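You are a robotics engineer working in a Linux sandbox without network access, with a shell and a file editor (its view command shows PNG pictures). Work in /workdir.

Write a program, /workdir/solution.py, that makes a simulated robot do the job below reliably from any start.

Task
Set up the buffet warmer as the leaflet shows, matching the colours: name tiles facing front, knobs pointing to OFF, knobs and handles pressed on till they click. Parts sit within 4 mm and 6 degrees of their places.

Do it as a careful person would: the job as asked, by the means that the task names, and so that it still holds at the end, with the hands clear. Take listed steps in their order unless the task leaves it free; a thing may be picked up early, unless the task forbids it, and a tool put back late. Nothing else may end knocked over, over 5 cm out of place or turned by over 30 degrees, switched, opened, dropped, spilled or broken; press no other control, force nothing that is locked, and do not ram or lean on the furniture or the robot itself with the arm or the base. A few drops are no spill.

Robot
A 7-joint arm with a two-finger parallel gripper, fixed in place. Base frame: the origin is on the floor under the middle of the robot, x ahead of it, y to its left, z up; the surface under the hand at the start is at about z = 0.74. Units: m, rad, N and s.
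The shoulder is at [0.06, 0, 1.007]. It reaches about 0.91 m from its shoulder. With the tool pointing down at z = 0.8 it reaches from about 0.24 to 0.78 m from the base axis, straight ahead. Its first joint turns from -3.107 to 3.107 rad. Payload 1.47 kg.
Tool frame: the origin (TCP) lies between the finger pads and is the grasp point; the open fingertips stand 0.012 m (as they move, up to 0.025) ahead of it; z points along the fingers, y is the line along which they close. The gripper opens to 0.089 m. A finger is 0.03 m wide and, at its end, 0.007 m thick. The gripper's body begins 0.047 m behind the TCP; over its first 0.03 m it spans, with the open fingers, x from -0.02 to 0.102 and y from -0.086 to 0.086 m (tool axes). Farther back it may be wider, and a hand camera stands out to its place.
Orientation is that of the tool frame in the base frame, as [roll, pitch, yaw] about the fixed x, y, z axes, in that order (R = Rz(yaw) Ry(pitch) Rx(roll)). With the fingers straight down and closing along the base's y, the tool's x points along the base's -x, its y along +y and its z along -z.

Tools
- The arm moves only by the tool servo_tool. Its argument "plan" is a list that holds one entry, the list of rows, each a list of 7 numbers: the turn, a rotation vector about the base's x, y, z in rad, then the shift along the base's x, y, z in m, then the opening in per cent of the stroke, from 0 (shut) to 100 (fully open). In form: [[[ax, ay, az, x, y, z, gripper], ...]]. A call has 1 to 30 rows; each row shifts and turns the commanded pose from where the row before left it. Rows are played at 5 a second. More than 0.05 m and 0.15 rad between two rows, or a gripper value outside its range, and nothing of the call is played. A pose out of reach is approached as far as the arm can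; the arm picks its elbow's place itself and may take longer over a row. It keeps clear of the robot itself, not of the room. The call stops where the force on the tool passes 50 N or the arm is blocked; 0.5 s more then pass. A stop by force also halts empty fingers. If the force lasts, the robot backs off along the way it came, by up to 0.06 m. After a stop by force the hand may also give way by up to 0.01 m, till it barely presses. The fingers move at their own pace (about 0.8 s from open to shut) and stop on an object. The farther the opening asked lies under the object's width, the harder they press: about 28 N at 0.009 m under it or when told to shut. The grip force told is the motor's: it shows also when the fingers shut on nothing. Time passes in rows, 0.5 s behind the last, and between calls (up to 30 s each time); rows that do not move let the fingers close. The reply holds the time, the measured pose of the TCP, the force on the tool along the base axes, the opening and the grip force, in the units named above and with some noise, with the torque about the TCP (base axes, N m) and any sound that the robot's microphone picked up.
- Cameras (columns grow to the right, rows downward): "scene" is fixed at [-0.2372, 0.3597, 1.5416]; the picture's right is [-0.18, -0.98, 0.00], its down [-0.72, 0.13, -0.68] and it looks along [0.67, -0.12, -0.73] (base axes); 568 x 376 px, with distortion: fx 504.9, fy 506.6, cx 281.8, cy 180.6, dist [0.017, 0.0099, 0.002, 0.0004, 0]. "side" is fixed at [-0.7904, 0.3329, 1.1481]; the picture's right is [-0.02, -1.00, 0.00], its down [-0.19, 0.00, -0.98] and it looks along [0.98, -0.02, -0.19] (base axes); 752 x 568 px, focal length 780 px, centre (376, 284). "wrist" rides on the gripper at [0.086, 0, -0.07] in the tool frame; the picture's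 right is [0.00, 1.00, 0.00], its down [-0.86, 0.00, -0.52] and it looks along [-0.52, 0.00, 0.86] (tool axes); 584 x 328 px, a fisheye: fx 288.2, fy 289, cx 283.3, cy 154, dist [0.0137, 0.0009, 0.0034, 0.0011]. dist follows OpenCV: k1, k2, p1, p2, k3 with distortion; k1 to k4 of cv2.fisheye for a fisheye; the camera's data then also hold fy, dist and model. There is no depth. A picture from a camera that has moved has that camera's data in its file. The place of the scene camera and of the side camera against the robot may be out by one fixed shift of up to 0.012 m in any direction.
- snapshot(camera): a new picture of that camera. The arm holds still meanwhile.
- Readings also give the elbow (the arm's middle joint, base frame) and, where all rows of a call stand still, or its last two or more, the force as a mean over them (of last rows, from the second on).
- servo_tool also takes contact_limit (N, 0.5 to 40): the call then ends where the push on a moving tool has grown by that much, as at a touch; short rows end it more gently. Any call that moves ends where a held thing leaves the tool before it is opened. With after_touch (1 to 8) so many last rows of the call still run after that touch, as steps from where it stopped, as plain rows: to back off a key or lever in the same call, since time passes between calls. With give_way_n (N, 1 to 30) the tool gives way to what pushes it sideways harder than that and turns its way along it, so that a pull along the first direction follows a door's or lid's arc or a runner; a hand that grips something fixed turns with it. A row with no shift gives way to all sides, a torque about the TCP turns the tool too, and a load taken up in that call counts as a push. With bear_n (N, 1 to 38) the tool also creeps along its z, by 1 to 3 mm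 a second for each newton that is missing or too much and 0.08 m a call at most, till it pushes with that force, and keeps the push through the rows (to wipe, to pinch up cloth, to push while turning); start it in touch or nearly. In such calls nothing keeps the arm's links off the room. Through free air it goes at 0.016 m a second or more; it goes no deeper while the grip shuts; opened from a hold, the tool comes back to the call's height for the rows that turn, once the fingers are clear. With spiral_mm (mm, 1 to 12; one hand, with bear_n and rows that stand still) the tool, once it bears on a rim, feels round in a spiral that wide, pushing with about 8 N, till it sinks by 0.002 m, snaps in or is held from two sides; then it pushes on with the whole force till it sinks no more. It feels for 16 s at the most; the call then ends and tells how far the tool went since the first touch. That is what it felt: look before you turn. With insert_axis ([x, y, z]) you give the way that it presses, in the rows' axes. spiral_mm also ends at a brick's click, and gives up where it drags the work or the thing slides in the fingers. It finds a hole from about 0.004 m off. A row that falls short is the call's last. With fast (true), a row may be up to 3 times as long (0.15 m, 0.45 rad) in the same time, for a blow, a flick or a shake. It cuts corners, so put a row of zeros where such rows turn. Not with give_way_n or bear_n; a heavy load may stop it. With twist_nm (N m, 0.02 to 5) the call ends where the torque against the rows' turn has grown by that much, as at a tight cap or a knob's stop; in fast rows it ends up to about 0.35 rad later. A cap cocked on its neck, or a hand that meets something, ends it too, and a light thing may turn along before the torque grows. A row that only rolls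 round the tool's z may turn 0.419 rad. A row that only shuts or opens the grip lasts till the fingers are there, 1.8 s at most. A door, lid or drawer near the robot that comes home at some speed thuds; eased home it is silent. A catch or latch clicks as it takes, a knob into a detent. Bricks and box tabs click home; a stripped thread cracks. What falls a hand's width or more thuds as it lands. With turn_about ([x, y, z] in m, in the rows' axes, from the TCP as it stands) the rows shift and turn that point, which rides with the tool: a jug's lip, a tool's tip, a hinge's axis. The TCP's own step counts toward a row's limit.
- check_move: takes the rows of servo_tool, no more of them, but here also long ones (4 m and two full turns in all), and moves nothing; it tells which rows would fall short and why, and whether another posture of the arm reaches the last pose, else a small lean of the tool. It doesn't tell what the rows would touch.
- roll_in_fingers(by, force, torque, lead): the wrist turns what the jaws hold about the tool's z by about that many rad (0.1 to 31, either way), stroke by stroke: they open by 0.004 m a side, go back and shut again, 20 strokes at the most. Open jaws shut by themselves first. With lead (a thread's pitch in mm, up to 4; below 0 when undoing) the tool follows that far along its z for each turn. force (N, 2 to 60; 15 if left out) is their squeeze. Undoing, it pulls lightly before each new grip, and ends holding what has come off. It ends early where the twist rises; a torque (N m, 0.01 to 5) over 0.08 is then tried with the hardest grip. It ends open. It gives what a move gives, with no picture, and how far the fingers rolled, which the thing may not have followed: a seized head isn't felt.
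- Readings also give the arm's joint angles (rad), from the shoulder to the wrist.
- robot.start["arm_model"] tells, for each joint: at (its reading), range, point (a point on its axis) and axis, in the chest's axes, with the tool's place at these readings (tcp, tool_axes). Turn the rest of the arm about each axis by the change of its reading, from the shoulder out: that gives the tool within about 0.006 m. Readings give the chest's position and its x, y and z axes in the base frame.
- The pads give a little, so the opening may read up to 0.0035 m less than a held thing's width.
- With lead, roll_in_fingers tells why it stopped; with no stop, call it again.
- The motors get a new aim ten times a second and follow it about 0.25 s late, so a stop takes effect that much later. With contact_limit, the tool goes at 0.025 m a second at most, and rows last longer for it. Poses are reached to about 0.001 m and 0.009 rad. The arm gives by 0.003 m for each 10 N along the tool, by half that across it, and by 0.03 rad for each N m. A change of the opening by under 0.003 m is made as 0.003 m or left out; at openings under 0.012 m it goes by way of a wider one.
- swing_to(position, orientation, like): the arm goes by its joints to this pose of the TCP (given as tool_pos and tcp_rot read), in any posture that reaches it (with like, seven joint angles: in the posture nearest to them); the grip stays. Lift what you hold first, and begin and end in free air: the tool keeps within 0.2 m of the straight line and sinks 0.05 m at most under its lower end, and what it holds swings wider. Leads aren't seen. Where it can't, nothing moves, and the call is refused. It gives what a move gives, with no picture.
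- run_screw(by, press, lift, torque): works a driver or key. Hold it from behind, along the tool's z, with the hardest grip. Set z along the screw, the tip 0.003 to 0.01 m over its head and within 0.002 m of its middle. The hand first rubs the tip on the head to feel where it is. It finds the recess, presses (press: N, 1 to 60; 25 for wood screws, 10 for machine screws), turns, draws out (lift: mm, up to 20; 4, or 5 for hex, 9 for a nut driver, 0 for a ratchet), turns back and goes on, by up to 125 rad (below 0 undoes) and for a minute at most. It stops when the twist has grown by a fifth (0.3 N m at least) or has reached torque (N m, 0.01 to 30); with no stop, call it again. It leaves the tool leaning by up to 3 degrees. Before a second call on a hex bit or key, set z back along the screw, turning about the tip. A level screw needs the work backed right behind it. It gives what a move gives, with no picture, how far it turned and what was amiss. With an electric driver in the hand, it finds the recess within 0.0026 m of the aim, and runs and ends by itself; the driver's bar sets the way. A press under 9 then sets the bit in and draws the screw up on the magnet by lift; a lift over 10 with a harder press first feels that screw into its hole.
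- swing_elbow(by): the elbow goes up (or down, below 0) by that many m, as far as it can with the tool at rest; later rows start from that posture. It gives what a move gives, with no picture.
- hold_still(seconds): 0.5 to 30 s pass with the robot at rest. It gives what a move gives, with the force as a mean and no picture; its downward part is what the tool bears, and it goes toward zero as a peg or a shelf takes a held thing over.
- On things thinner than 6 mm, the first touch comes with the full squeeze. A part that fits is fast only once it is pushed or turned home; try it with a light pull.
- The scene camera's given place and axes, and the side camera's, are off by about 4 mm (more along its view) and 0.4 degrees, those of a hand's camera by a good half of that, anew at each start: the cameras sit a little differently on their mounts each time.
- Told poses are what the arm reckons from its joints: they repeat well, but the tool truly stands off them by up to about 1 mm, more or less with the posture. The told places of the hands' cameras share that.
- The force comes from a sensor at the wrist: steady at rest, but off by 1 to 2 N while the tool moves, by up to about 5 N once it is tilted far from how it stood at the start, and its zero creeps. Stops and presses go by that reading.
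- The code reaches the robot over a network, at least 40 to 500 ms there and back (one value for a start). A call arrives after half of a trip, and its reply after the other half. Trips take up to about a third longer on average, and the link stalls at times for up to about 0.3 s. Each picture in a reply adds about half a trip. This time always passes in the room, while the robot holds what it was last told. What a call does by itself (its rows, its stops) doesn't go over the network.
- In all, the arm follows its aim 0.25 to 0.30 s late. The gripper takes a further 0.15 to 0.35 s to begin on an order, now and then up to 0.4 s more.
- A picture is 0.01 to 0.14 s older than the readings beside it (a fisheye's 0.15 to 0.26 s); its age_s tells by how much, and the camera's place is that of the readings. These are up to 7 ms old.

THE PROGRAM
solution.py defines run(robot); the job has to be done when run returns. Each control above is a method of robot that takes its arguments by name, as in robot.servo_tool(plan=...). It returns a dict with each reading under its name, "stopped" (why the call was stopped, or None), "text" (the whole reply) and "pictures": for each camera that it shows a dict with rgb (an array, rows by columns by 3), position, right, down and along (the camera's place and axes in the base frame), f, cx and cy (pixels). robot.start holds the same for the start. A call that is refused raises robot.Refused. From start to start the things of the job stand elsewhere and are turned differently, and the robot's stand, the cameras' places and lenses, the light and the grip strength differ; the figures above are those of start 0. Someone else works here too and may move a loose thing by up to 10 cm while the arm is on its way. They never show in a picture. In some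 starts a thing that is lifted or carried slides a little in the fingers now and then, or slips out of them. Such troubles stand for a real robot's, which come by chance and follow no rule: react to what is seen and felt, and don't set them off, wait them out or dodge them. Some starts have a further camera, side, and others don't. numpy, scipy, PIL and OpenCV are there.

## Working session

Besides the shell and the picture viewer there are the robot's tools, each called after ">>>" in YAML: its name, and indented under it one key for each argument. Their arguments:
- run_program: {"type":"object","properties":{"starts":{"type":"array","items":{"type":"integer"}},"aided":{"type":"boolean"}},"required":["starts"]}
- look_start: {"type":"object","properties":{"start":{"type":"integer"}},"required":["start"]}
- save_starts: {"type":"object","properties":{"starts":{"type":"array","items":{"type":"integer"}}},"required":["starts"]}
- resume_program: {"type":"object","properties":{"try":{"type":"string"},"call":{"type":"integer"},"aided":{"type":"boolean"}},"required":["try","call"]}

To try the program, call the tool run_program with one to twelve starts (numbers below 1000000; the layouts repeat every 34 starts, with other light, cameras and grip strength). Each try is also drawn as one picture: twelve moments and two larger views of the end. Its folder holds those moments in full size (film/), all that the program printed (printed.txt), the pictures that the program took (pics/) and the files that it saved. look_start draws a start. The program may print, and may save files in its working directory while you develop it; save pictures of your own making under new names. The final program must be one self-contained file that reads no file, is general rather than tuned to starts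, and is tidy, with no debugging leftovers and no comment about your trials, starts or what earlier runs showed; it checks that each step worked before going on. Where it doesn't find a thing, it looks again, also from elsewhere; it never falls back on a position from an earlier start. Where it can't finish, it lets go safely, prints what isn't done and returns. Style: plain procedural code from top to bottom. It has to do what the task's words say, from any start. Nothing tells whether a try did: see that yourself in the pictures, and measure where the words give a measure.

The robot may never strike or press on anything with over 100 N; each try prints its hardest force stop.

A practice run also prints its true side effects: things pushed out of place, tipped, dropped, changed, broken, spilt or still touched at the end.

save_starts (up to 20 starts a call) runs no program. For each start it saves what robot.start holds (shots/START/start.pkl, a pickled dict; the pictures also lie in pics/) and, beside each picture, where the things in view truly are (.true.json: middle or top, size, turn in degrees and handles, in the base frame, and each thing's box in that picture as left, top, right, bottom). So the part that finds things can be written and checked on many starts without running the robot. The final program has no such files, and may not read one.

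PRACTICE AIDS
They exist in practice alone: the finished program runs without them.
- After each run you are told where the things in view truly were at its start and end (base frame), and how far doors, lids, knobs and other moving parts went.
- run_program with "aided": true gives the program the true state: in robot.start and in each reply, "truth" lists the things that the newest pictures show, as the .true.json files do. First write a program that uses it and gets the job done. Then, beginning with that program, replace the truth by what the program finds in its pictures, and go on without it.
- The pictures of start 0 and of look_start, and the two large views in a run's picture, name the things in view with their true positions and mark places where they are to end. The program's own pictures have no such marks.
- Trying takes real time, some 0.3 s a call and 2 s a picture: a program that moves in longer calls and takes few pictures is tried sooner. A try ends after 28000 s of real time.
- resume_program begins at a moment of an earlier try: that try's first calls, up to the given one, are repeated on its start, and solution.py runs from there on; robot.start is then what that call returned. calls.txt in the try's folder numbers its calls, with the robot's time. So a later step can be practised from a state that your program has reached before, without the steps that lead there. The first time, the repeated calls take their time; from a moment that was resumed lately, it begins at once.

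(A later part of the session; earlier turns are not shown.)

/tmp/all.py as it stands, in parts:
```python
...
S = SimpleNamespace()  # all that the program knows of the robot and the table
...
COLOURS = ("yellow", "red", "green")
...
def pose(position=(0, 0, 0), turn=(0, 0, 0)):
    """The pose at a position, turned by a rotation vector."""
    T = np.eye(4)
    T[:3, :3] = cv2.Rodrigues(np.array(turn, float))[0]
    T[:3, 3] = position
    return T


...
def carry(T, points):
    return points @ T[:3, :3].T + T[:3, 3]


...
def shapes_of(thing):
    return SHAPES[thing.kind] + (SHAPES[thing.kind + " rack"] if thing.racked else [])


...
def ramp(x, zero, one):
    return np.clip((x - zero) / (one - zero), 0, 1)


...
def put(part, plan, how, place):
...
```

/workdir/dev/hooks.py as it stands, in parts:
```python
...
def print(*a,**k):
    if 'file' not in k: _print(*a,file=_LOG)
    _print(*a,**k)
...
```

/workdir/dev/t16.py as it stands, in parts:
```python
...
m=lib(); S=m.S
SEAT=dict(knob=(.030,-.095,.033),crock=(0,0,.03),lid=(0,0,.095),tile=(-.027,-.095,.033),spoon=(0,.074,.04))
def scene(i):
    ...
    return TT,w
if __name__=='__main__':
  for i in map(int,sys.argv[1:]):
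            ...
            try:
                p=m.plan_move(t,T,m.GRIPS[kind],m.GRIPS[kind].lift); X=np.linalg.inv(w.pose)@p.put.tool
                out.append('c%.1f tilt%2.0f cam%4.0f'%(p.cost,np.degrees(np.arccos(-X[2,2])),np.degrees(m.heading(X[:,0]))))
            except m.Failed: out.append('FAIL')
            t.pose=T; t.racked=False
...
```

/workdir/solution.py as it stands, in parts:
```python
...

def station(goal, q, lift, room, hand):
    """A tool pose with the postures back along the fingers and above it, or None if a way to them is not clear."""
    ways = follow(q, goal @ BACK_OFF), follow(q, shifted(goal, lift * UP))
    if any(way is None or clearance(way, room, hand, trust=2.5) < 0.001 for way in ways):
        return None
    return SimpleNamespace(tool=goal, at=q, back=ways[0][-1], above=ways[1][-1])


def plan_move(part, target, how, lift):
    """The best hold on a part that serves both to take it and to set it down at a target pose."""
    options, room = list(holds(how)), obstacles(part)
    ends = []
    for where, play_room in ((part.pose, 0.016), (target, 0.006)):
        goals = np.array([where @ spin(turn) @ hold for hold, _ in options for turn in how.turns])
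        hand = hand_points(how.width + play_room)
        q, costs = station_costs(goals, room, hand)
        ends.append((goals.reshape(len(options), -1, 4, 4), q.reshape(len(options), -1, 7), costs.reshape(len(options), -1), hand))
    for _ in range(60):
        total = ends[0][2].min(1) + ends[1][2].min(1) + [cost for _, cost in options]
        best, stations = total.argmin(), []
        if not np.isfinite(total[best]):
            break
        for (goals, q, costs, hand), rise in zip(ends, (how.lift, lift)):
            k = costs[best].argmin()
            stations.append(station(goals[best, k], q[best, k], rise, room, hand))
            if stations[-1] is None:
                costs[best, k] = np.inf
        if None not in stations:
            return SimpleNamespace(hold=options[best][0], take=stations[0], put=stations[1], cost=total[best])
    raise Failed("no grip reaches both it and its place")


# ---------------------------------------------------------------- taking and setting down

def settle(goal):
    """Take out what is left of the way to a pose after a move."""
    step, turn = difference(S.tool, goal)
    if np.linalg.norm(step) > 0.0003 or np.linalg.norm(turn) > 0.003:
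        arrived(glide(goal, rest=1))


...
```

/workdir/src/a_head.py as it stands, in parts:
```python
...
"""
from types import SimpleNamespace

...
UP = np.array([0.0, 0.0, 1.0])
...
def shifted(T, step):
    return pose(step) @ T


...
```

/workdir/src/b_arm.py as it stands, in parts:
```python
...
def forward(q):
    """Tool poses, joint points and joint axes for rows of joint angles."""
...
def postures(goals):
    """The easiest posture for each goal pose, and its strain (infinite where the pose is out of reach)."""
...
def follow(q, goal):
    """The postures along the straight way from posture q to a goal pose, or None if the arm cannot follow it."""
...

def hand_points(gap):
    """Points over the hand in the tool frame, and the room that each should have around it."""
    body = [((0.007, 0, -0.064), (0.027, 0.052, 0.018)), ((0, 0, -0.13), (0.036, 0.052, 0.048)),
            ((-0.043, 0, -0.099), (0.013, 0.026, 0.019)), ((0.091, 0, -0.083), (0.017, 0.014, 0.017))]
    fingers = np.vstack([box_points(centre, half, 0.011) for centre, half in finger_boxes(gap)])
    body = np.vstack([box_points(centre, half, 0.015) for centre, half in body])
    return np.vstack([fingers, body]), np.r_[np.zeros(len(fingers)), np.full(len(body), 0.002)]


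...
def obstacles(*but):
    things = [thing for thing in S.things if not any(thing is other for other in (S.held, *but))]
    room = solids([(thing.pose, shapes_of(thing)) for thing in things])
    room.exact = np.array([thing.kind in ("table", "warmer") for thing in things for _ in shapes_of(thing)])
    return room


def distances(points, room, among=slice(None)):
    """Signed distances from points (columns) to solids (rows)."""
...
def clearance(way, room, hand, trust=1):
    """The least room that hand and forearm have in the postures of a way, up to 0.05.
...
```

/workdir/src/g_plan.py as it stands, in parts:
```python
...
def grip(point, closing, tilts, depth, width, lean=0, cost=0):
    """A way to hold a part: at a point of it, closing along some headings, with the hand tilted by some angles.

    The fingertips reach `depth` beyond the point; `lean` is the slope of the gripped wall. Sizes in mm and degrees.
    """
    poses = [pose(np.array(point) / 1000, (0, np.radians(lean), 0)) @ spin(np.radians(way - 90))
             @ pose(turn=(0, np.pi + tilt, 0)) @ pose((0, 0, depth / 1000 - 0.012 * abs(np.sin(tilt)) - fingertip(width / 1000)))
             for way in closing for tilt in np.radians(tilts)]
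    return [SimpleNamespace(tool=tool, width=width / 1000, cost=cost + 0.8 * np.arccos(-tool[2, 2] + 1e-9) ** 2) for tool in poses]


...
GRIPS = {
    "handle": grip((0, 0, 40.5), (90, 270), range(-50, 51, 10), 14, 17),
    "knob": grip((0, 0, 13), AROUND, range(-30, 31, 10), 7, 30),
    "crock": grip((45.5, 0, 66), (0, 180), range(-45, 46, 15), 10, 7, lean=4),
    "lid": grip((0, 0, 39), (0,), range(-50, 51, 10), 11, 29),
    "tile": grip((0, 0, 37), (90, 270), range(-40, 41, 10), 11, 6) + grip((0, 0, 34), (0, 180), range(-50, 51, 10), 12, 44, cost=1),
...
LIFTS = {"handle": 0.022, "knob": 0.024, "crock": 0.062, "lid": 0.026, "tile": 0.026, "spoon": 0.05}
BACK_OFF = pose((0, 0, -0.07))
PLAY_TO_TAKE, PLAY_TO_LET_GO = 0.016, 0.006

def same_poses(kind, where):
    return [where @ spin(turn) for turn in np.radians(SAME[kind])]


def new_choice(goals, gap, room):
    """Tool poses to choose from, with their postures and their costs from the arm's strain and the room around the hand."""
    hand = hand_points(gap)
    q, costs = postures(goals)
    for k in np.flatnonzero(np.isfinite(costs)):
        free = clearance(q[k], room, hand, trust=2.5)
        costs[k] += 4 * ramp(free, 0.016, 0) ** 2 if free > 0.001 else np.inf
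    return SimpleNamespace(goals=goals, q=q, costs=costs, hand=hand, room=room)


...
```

```bash
cd /workdir; python - <<'E'
p='src/g_plan.py'; s=open(p).read()
s=s[:s.index('def new_choice(')]+'''def station(goal, q, lift, room, hand):
    """A tool pose with the postures back along the fingers and above it, or None if a way to them is not clear."""
    ways = follow(q, goal @ BACK_OFF), follow(q, shifted(goal, lift * UP))
    if any(way is None or clearance(way, room, hand, trust=2.5) < 0.001 for way in ways):
        return None
    return SimpleNamespace(tool=goal, back=ways[0][-1], above=ways[1][-1])


def plan_stops(part, grips, stops):
    """The grip that serves best at all stops, and a station for each; None if there is no such grip.

    A stop is a choice of poses for the part, the play that the fingers need, and a height that must be free above.
    The cost comes from the arm's strain and from the room around the hand.
    """
    room, weighed = obstacles(part), set()
    goals = [np.array([[T @ hold.tool for T in places] for hold in grips]) for places, _, _ in stops]
    q, costs = zip(*((q.reshape(len(grips), -1, 7), costs.reshape(len(grips), -1))
                     for q, costs in (postures(each.reshape(-1, 4, 4)) for each in goals)))
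    while True:
        total = sum(each.min(1) for each in costs) + [hold.cost for hold in grips]
        best = total.argmin()
        if not np.isfinite(total[best]):
            return None
        picks = [(n, best, each[best].argmin()) for n, each in enumerate(costs)]
        hands = [hand_points(grips[best].width + play) for _, play, _ in stops]
        if not weighed.issuperset(picks):
            for n, _, k in set(picks) - weighed:
                free = clearance(q[n][best, k], room, hands[n], trust=2.5)
                costs[n][best, k] += 4 * ramp(free, 0.016, 0) ** 2 if free > 0.001 else np.inf
            weighed.update(picks)
            continue
        stations = [station(goals[n][best, k], q[n][best, k], stops[n][2], room, hands[n]) for n, _, k in picks]
        if all(stations):
            return SimpleNamespace(part=part, grip=grips[best], stations=stations, cost=total[best])
        for n, _, k in picks:
            costs[n][best, k] += 0 if stations[n] else np.inf


def plan_move(part, targets, grips):
    """How best to take a part and to set it down at one of the targets, or None."""
    lift = LIFTS[part.kind]
    return plan_stops(part, grips, [(same_poses(part.kind, part.pose), PLAY_TO_TAKE, lift),
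                                    (targets, PLAY_TO_LET_GO, lift + HOVER)])
'''
s=s.replace("np.arccos(-tool[2, 2] + 1e-9) ** 2","2 * (1 + tool[2, 2])").replace("cost + 0.8 * 2 * (1","cost + 1.6 * (1")
s=s.replace("PLAY_TO_TAKE, PLAY_TO_LET_GO = 0.016, 0.006","PLAY_TO_TAKE, PLAY_TO_LET_GO, HOVER = 0.016, 0.006, 0.015")
open(p,'w').write(s)
p='src/b_arm.py'; s=open(p).read()
s=s.replace("def hand_points(gap):","@lru_cache(maxsize=64)\ndef hand_points(gap):")
open(p,'w').write(s)
p='src/a_head.py'; s=open(p).read()
s=s.replace("from types import","from functools import lru_cache\nfrom types import")
open(p,'w').write(s)
p='dev/t16.py'; s=open(p).read()
s=s.replace("p=m.plan_move(t,T,m.GRIPS[kind],m.GRIPS[kind].lift); X=np.linalg.inv(w.pose)@p.put.tool","p=m.plan_move(t,m.same_poses(kind,T),m.GRIPS[kind]); X=np.linalg.inv(w.pose)@p.stations[1].tool").replace("except m.Failed","except AttributeError").replace("crock=(0,0,.03)","crock=(0,0,.025)")
open(p,'w').write(s)
E
python dev/t16.py 7 2 6 27
```

```text
7
  handle c0.9 tilt10 cam  90 | c1.0 tilt30 cam -90
  knob   c2.4 tilt20 cam 135 | c2.0 tilt20 cam 105 | c2.0 tilt10 cam  45
  crock  c0.6 tilt 4 cam  75 | c0.7 tilt 4 cam  90 | c0.7 tilt 4 cam  90
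  lid    c0.0 tilt 0 cam  75 | c0.3 tilt30 cam  60 | c0.0 tilt10 cam  60
  tile   c2.9 tilt20 cam  90 | c1.0 tilt20 cam-180 | c1.0 tilt20 cam-180
  spoon  c3.7 tilt30 cam -90 | c3.4 tilt20 cam -90 | c1.1 tilt20 cam -90
  35s
2
  handle c0.1 tilt 0 cam -90 | c0.4 tilt 0 cam -90
  knob   c3.2 tilt 0 cam  -0 | c2.9 tilt 0 cam 135 | c3.0 tilt 0 cam  45
  crock  c0.6 tilt 4 cam-105 | c0.6 tilt 4 cam -90 | c0.6 tilt 4 cam -90
  lid    c0.0 tilt10 cam-120 | c0.0 tilt 0 cam-105 | c0.0 tilt 0 cam -90
  tile   FAIL | c0.6 tilt20 cam-180 | c0.8 tilt20 cam-180
  spoon  c2.9 tilt10 cam -90 | c2.6 tilt10 cam -90 | c0.5 tilt 0 cam -90
  32s
6
  handle c0.1 tilt 0 cam  90 | c1.3 tilt40 cam  90
  knob   c0.9 tilt30 cam -45 | c1.6 tilt20 cam 105 | c0.7 tilt30 cam -60
  crock  c0.6 tilt 4 cam  75 | c0.7 tilt 4 cam 105 | c1.1 tilt16 cam  29
  lid    c0.0 tilt 0 cam  75 | c0.1 tilt20 cam  75 | c0.8 tilt40 cam  75
  tile   c1.6 tilt10 cam  -0 | c0.8 tilt20 cam-180 | c0.9 tilt20 cam-180
  spoon  c3.5 tilt30 cam -90 | c3.7 tilt30 cam -90 | c2.1 tilt40 cam  90
  30s
27
  handle c0.2 tilt 0 cam  90 | c0.5 tilt10 cam  90
  knob   c2.0 tilt20 cam 135 | c2.0 tilt20 cam 105 | c1.2 tilt30 cam -45
  crock  c0.6 tilt 4 cam  90 | c0.6 tilt 4 cam 105 | c0.6 tilt 4 cam  90
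  lid    c0.0 tilt 0 cam 105 | c0.0 tilt 0 cam  90 | c0.0 tilt 0 cam  75
  tile   FAIL | c0.6 tilt20 cam 180 | c1.0 tilt20 cam 180
  spoon  c4.1 tilt10 cam -90 | c5.8 tilt10 cam -90 | c3.6 tilt10 cam -90
  32s
```

```bash
cd /workdir; cat > dev/t18.py <<'E'
from t16 import *
def worst(q,room,hand,names):
    T,J=[x[0] for x in m.forward(q[None])[:2]]
    P=m.carry(T,hand[0]); D=m.distances(P,room)-hand[1]; i,j=np.unravel_index(D.argmin(),D.shape)
    return '%s %.1f @%s'%(names[i],D.min()*1e3,(hand[0][j]*1e3).round())
def done(TT,w,upto):
    for kind in ('handle','knob','crock','lid','tile','spoon'):
        if kind==upto: return
        P=[t for t in TT if t.kind==kind]
        if P[0].colour: P.sort(key=lambda t:m.COLOURS.index(t.colour))
        for k,t in enumerate(P):
            t.pose=w.pose@(m.pose(((-.2,.2)[k],0,.076),(0,0,np.pi/2)) if kind=='handle' else m.pose(np.array(SEAT[kind])+(.125*(k-1),0,0))); t.racked=False
if __name__=='__main__':
  i,kind,k=int(sys.argv[1]),sys.argv[2],int(sys.argv[3])
  TT,w=scene(i); done(TT,w,kind)
  t=sorted([t for t in TT if t.kind==kind],key=lambda t:m.COLOURS.index(t.colour) if t.colour else 0)[k]
  T=w.pose@m.pose(np.array(SEAT[kind])+(.125*(k-1),0,0)); room=m.obstacles(t); names=[x.kind for x in S.things if x is not t for _ in m.shapes_of(x)]
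  for g in m.GRIPS[kind]:
    out='w%2.0f z%s x%s'%(g.width*1e3,g.tool[:3,2].round(1),g.tool[:3,0].round())
    for P,play in((t.pose,.016),(T,.006)):
        q,c=m.postures([P@g.tool]); out+=' | %.1f %s'%(c[0],worst(q[0],room,m.hand_points(g.width+play),names) if np.isfinite(c[0]) else '')
    print(out)
E
python dev/t18.py 27 tile 0 | head -30
```

```text
w 6 z[ 0.6  0.  -0.8] x[-1.  0. -1.] | 0.3 tile -3.8 @[ 97.   0. -66.] | 0.2 handle -5.0 @[  7.  52. -46.]
w 6 z[ 0.5  0.  -0.9] x[-1.  0. -0.] | 0.7 tile 11.2 @[108.   0. -66.] | 0.1 handle -5.0 @[ 20.  52. -46.]
w 6 z[ 0.3  0.  -0.9] x[-1.  0. -0.] | 1.1 tile 32.8 @[108.   0. -66.] | 0.1 handle -4.7 @[ 34.  52. -46.]
w 6 z[ 0.2  0.  -1. ] x[-1.  0. -0.] | 1.3 spoon 14.0 @[-56. -13. -80.] | 0.1 handle 0.9 @[ 34.  52. -46.]
w 6 z[ 0.  0. -1.] x[-1.  0. -0.] | 1.4 spoon 0.7 @[-56. -13. -80.] | 0.1 lid 4.4 @[ -9.  44. -26.]
w 6 z[-0.2  0.  -1. ] x[-1.  0.  0.] | 1.2 spoon -5.2 @[-56. -13. -80.] | 0.2 lid 2.5 @[ -9.  44. -26.]
w 6 z[-0.3  0.  -0.9] x[-1.  0.  0.] | 0.8 spoon -5.3 @[-43. -13. -80.] | 0.4 lid 1.5 @[ -9.  44. -26.]
w 6 z[-0.5  0.  -0.9] x[-1.  0.  0.] | 0.7 spoon -5.3 @[-30. -13. -80.] | 0.6 lid 1.5 @[  0.  44. -26.]
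w 6 z[-0.6  0.  -0.8] x[-1.  0.  1.] | 0.8 spoon -4.0 @[ -30.  -13. -118.] | 0.8 lid -1.3 @[ -9.  57. -37.]
w 6 z[-0.6  0.  -0.8] x[ 1. -0. -1.] | 0.2 spoon -4.2 @[  74.   14. -100.] | 0.4 lid -1.3 @[  9. -57. -37.]
w 6 z[-0.5  0.  -0.9] x[ 1. -0. -0.] | 0.2 spoon -5.0 @[ 74.  14. -77.] | 0.3 lid 1.5 @[  0. -44. -26.]
w 6 z[-0.3  0.  -0.9] x[ 1. -0. -0.] | 0.5 spoon -5.0 @[ 85.  14. -77.] | 0.3 lid 1.5 @[  9. -44. -26.]
w 6 z[-0.2  0.  -1. ] x[ 1. -0. -0.] | 1.0 spoon -5.1 @[ 97.  14. -77.] | 0.3 lid 2.5 @[  9. -44. -26.]
w 6 z[-0.  0. -1.] x[ 1. -0. -0.] | 1.3 spoon -4.3 @[ 74.  14. -66.] | 0.3 lid 4.4 @[  9. -44. -26.]
w 6 z[ 0.2 -0.  -1. ] x[ 1. -0.  0.] | 1.4 spoon 0.4 @[ 74.  14. -66.] | 0.4 lid 7.7 @[  9. -44. -26.]
w 6 z[ 0.3 -0.  -0.9] x[ 1. -0.  0.] | 1.4 spoon 12.7 @[ 74.  14. -66.] | 0.5 handle -0.9 @[-20. -52. -46.]
w 6 z[ 0.5 -0.  -0.9] x[ 1. -0.  0.] | 1.1 tile 28.5 @[-16. -11. -15.] | 0.5 handle -5.0 @[-20. -52. -46.]
w 6 z[ 0.6 -0.  -0.8] x[ 1. -0.  1.] | 0.8 tile 22.6 @[-16. -11. -15.] | 0.6 handle -5.0 @[ -6. -52. -46.]
w44 z[ 0.  -0.8 -0.6] x[-0.  1. -1.] | 0.0 warmer -0.5 @[108. -14. -89.] | inf 
w44 z[ 0.  -0.6 -0.8] x[-0.  1. -1.] | 0.0 tile 9.7 @[  0. -44.  15.] | 0.0 crock -21.7 @[ 85.  14. -66.]
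w44 z[ 0.  -0.5 -0.9] x[-0.  1. -0.] | 0.0 tile 9.7 @[  0. -44.  15.] | 0.0 crock -12.1 @[ 97.  14. -66.]
w44 z[ 0.  -0.3 -0.9] x[-0.  1. -0.] | 0.0 spoon 8.7 @[-20.  52. -46.] | 0.0 lid -6.2 @[108.  14. -66.]
w44 z[ 0.  -0.2 -1. ] x[-0.  1. -0.] | 0.0 spoon -2.9 @[-20.  52. -46.] | 0.0 lid -3.2 @[ 85.  14. -66.]
w44 z[ 0. -0. -1.] x[-0.  1. -0.] | 1.2 spoon -0.7 @[ -7.  52. -82.] | 0.0 lid 0.4 @[ 97.  14. -66.]
w44 z[-0.   0.2 -1. ] x[-0.  1.  0.] | 2.4 spoon -3.5 @[  0.  76. -60.] | 0.0 knob 10.6 @[-9. 39. 17.]
w44 z[-0.   0.3 -0.9] x[-0.  1.  0.] | inf  | 0.1 warmer 10.0 @[-16. -25.  23.]
w44 z[-0.   0.5 -0.9] x[-0.  1.  0.] | inf  | 1.1 warmer 9.2 @[-16. -25.  23.]
w44 z[-0.   0.6 -0.8] x[-0.  1.  1.] | inf  | 2.0 warmer 8.5 @[-16.  25.  23.]
w44 z[-0.   0.8 -0.6] x[-0.  1.  1.] | inf  | 2.7 warmer 7.9 @[-16. -25.  23.]
w44 z[ 0.   0.8 -0.6] x[-0. -1. -1.] | inf  | 2.1 warmer 7.9 @[ 16. -25.  23.]
```

```bash
cd /workdir; python dev/t18.py 27 spoon 1 | grep -v inf;  python dev/t18.py 7 spoon 0 | grep -v inf; python dev/t18.py 7 knob 0 | grep -v inf | awk '$NF=="" || 1' | sed -n 1,168p | awk -F'|' '{split($3,a," "); if (a[3]>1.5) print}' | head -40
```

```text
w34 z[ 0.  -0.2 -1. ] x[-0.  1. -0.] | 0.0 spoon 3.4 @[  0. -39.  17.] | 0.5 table -77.3 @[ 108.  -14. -100.]
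w34 z[ 0. -0. -1.] x[-0.  1. -0.] | 0.0 spoon 3.4 @[  0. -39.  -9.] | 0.0 table -59.4 @[ 108.  -14. -100.]
w34 z[-0.   0.2 -1. ] x[-0.  1.  0.] | 1.0 spoon 3.4 @[  0. -39.   8.] | 0.0 table -44.1 @[108. -14. -66.]
w34 z[-0.   0.3 -0.9] x[-0.  1.  0.] | 2.1 spoon 3.4 @[  0. -39.  17.] | 0.0 table -25.3 @[108. -14. -66.]
w34 z[-0.   0.5 -0.9] x[-0.  1.  0.] | 3.1 spoon 3.4 @[  9. -39.   8.] | 0.0 table -3.7 @[108. -14. -66.]
w34 z[-0.   0.8 -0.6] x[-0.  1.  1.] | 6.8 spoon 3.4 @[  9. -39.  17.] | 1.9 lid 26.9 @[-20.  -7. -46.]
w34 z[-0.   0.9 -0.5] x[-0.  1.  1.] | 7.6 spoon 3.4 @[  9. -39.  17.] | 2.8 lid 16.1 @[-20.  -7. -46.]
w34 z[ 0.   0.9 -0.5] x[-0. -1. -1.] | 9.4 spoon 3.4 @[-9. 39. 17.] | 3.7 lid 0.3 @[ 97.   0. -66.]
w34 z[ 0.   0.5 -0.9] x[-0. -1. -0.] | 3.4 spoon 3.4 @[-9. 39. -0.] | 1.1 lid 26.6 @[ 16. -20.  24.]
w34 z[ 0.   0.3 -0.9] x[-0. -1. -0.] | 2.5 spoon 3.4 @[ 0. 39. 17.] | 1.6 lid 25.7 @[16. 20. 24.]
w34 z[ 0.   0.2 -1. ] x[-0. -1. -0.] | 1.5 spoon 3.4 @[ 0. 39. -0.] | 1.8 table 9.1 @[-56.  26. -80.]
w34 z[ 0.  0. -1.] x[-0. -1. -0.] | 0.6 spoon 3.4 @[ 0. 39. -9.] | 2.0 table -7.8 @[ -56.   26. -118.]
w34 z[-0.  -0.2 -1. ] x[-0. -1.  0.] | 0.9 spoon 3.4 @[ 0. 39. 17.] | 2.7 table -29.6 @[ -56.   26. -118.]
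w34 z[ 0. -0. -1.] x[-0.  1. -0.] | 0.0 spoon 3.8 @[  0. -39.  -9.] | 0.0 table -57.0 @[ 108.   14. -100.]
w34 z[-0.   0.2 -1. ] x[-0.  1.  0.] | 0.1 spoon 3.8 @[  0. -39.   8.] | 0.0 table -41.8 @[108.  14. -66.]
w34 z[-0.   0.3 -0.9] x[-0.  1.  0.] | 0.2 spoon 3.8 @[  0. -39.   8.] | 0.0 table -23.0 @[108.  14. -66.]
w34 z[-0.   0.5 -0.9] x[-0.  1.  0.] | 0.5 spoon 3.8 @[  0. -39.  17.] | 0.0 table -1.4 @[108.  14. -66.]
w34 z[-0.   0.6 -0.8] x[-0.  1.  1.] | 0.9 spoon 3.8 @[  9. -39.   8.] | 0.8 table 22.3 @[108.  14. -66.]
w34 z[-0.   0.8 -0.6] x[-0.  1.  1.] | 1.4 spoon 3.8 @[  9. -39.   8.] | 1.7 lid 26.9 @[-20.  -7. -46.]
w34 z[-0.   0.9 -0.5] x[-0.  1.  1.] | 1.7 spoon 3.8 @[  0. -39.  17.] | 2.6 lid 16.1 @[-20.  -7. -46.]
w34 z[ 0.   0.9 -0.5] x[-0. -1. -1.] | 1.2 spoon 3.8 @[ 0. 39. 17.] | 3.3 lid 0.3 @[ 97.   0. -66.]
w34 z[ 0.   0.8 -0.6] x[-0. -1. -1.] | 1.0 spoon 3.8 @[-9. 39.  8.] | 2.4 lid 11.1 @[108.   0. -66.]
w34 z[ 0.   0.6 -0.8] x[-0. -1. -1.] | 0.7 spoon 3.8 @[-9. 39.  8.] | 1.2 lid 27.2 @[ 74.   0. -66.]
w34 z[ 0.   0.5 -0.9] x[-0. -1. -0.] | 0.5 spoon 3.8 @[ 0. 39. 17.] | 0.7 lid 26.6 @[ 16. -20.  24.]
w34 z[ 0.   0.3 -0.9] x[-0. -1. -0.] | 0.4 spoon 3.8 @[ 0. 39.  8.] | 1.1 lid 25.7 @[16. 20. 24.]
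w34 z[ 0.   0.2 -1. ] x[-0. -1. -0.] | 0.4 spoon 3.8 @[ 0. 39. -0.] | 1.5 table 11.7 @[-56. -26. -80.]
w34 z[ 0.  0. -1.] x[-0. -1. -0.] | 0.5 spoon 3.8 @[ 0. 39. -9.] | 1.7 table -5.3 @[ -56.  -26. -118.]
w30 z[ 0.  -0.3 -0.9] x[-0.  1. -0.] | 0.0 warmer -15.6 @[108.  14. -66.] | 0.0 warmer 1.7 @[  9. -32.  18.]
w30 z[-0.   0.3 -0.9] x[-0.  1.  0.] | 1.0 knob 4.6 @[-9. 37. 17.] | 0.3 warmer 1.7 @[ -9. -32.  18.]
w30 z[-0.   0.5 -0.9] x[-0.  1.  0.] | 2.7 knob 4.5 @[ 0. 37. 17.] | 1.3 warmer 2.5 @[ -9. -32.  18.]
w30 z[-0.   0.2 -1. ] x[-0.  1.  0.] | 0.0 knob 4.2 @[-9. 37.  9.] | 0.0 warmer 1.6 @[  0. -32.  18.]
w30 z[-0.1  0.3 -0.9] x[-0.  1.  0.] | 1.1 knob 3.3 @[-9. 37.  9.] | 0.2 warmer 3.5 @[ 16. -25.  24.]
w30 z[-0.1  0.5 -0.9] x[-0.  1.  0.] | 2.2 knob 2.2 @[-9. 37.  9.] | 0.9 warmer 5.1 @[  5. -25.  24.]
w30 z[-0.2  0.3 -0.9] x[-0.  1.  0.] | 0.7 table 6.4 @[-16. -30.  23.] | 0.3 warmer 3.0 @[ 16. -25.  24.]
w30 z[-0.2  0.4 -0.9] x[-0.  1.  0.] | 1.4 knob 4.6 @[-16.  30.   3.] | 0.7 warmer 5.7 @[-16. -25.  24.]
w30 z[-0.2  0.2 -0.9] x[-1.  1.  0.] | 0.5 table 6.4 @[-16. -30.  23.] | 0.3 warmer 3.3 @[ 16. -25.  24.]
w30 z[-0.4  0.4 -0.9] x[-1.  1.  0.] | 1.0 table 5.7 @[-16. -30.  23.] | 0.6 warmer 5.6 @[16. 25. 24.]
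w30 z[-0.3  0.2 -0.9] x[-1.  0.  0.] | 0.5 warmer 4.6 @[ 9. 37. 17.] | 0.4 warmer 1.7 @[ 9. 32. 18.]
w30 z[-0.4  0.2 -0.9] x[-1.  0.  0.] | 0.8 warmer 5.7 @[ 9. 37. 17.] | 0.6 warmer 2.7 @[ 9. 32. 18.]
w30 z[ 0.4  0.2 -0.9] x[-1. -0. -0.] | 0.7 crock -36.5 @[108.  14. -66.] | 0.6 warmer 2.7 @[-9. 32. 18.]
w30 z[ 0.3  0.2 -0.9] x[-1. -0. -0.] | 0.4 crock -19.5 @[108.   0. -66.] | 0.4 warmer 1.7 @[-9. 32. 18.]
w30 z[ 0.2  0.2 -0.9] x[-1. -1. -0.] | 0.6 crock -1.8 @[ 97.  14. -77.] | 0.5 warmer 1.8 @[16. 25. 14.]
w30 z[ 0.1  0.1 -1. ] x[-1. -1. -0.] | 0.4 crock 0.7 @[108.  14. -66.] | 0.5 warmer 2.1 @[16. 25. 24.]
w30 z[-0.  -0.2 -1. ] x[-0. -1.  0.] | 1.6 knob 4.0 @[ -9. -37.  17.] | 1.9 warmer 1.6 @[ 0. 32. 18.]
w30 z[ 0.   0.5 -0.9] x[-0. -1. -0.] | 3.8 tile 2.3 @[ 74.   0. -66.] | 1.9 warmer 2.5 @[ 9. 32. 18.]
w30 z[ 0.   0.3 -0.9] x[-0. -1. -0.] | 1.6 knob 4.6 @[  9. -37.  17.] | 0.7 warmer 1.7 @[ 9. 32. 18.]
w30 z[-0.  -0.3 -0.9] x[-0. -1.  0.] | 1.7 knob 4.3 @[  9. -37.  17.] | 1.3 warmer 1.7 @[-9. 32. 18.]
w30 z[-0.1  0.5 -0.9] x[ 0. -1. -0.] | 1.9 tile -3.3 @[ 74. -14. -66.] | 0.9 warmer 5.1 @[-5. 25. 24.]
w30 z[-0.1  0.3 -0.9] x[ 0. -1. -0.] | 1.2 knob 3.3 @[  9. -37.   9.] | 0.5 warmer 3.5 @[-16.  25.  24.]
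w30 z[-0.   0.2 -1. ] x[ 0. -1. -0.] | 0.5 knob 4.2 @[  9. -37.   9.] | 0.5 warmer 1.6 @[ 0. 32. 18.]
w30 z[-0.2  0.4 -0.9] x[ 0. -1. -0.] | 1.1 tile -2.6 @[ 74.  14. -66.] | 0.6 warmer 5.7 @[ 16. -25.  24.]
w30 z[-0.2  0.3 -0.9] x[ 0. -1. -0.] | 0.7 tile 2.4 @[108. -14. -66.] | 0.4 warmer 3.0 @[-16.  25.  24.]
w30 z[-0.4  0.4 -0.9] x[ 1. -1. -0.] | 0.7 tile -4.4 @[ 97.  14. -66.] | 0.4 warmer 5.6 @[-16. -25.  24.]
w30 z[-0.2  0.2 -0.9] x[ 1. -1. -0.] | 0.5 tile 0.5 @[108.  14. -66.] | 0.3 warmer 3.3 @[-16.  25.  24.]
w30 z[-0.4  0.2 -0.9] x[ 1. -0. -0.] | 0.5 warmer 5.7 @[ -9. -37.  17.] | 0.3 warmer 2.7 @[ -9. -32.  18.]
w30 z[-0.3  0.2 -0.9] x[ 1. -0. -0.] | 0.3 warmer 4.6 @[ -9. -37.  17.] | 0.2 warmer 1.7 @[ -9. -32.  18.]
w30 z[ 0.3  0.2 -0.9] x[1. 0. 0.] | 0.5 table 6.4 @[-16. -30.  23.] | 0.3 warmer 1.7 @[  9. -32.  18.]
w30 z[ 0.4  0.2 -0.9] x[1. 0. 0.] | 1.0 crock -3.2 @[-56. -26. -80.] | 0.7 warmer 2.7 @[  9. -32.  18.]
w30 z[ 0.1  0.1 -1. ] x[1. 1. 0.] | 0.1 table 6.9 @[-16. -30.  23.] | 0.1 warmer 2.1 @[-16. -25.  24.]
w30 z[ 0.2  0.2 -0.9] x[1. 1. 0.] | 0.6 table 6.4 @[-16. -30.  23.] | 0.2 warmer 1.8 @[-16. -25.  14.]
w30 z[-0.  -0.2 -1. ] x[ 0.  1. -0.] | 0.0 handle -4.4 @[108. -14. -89.] | 0.0 warmer 1.6 @[  0. -32.  18.]
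```

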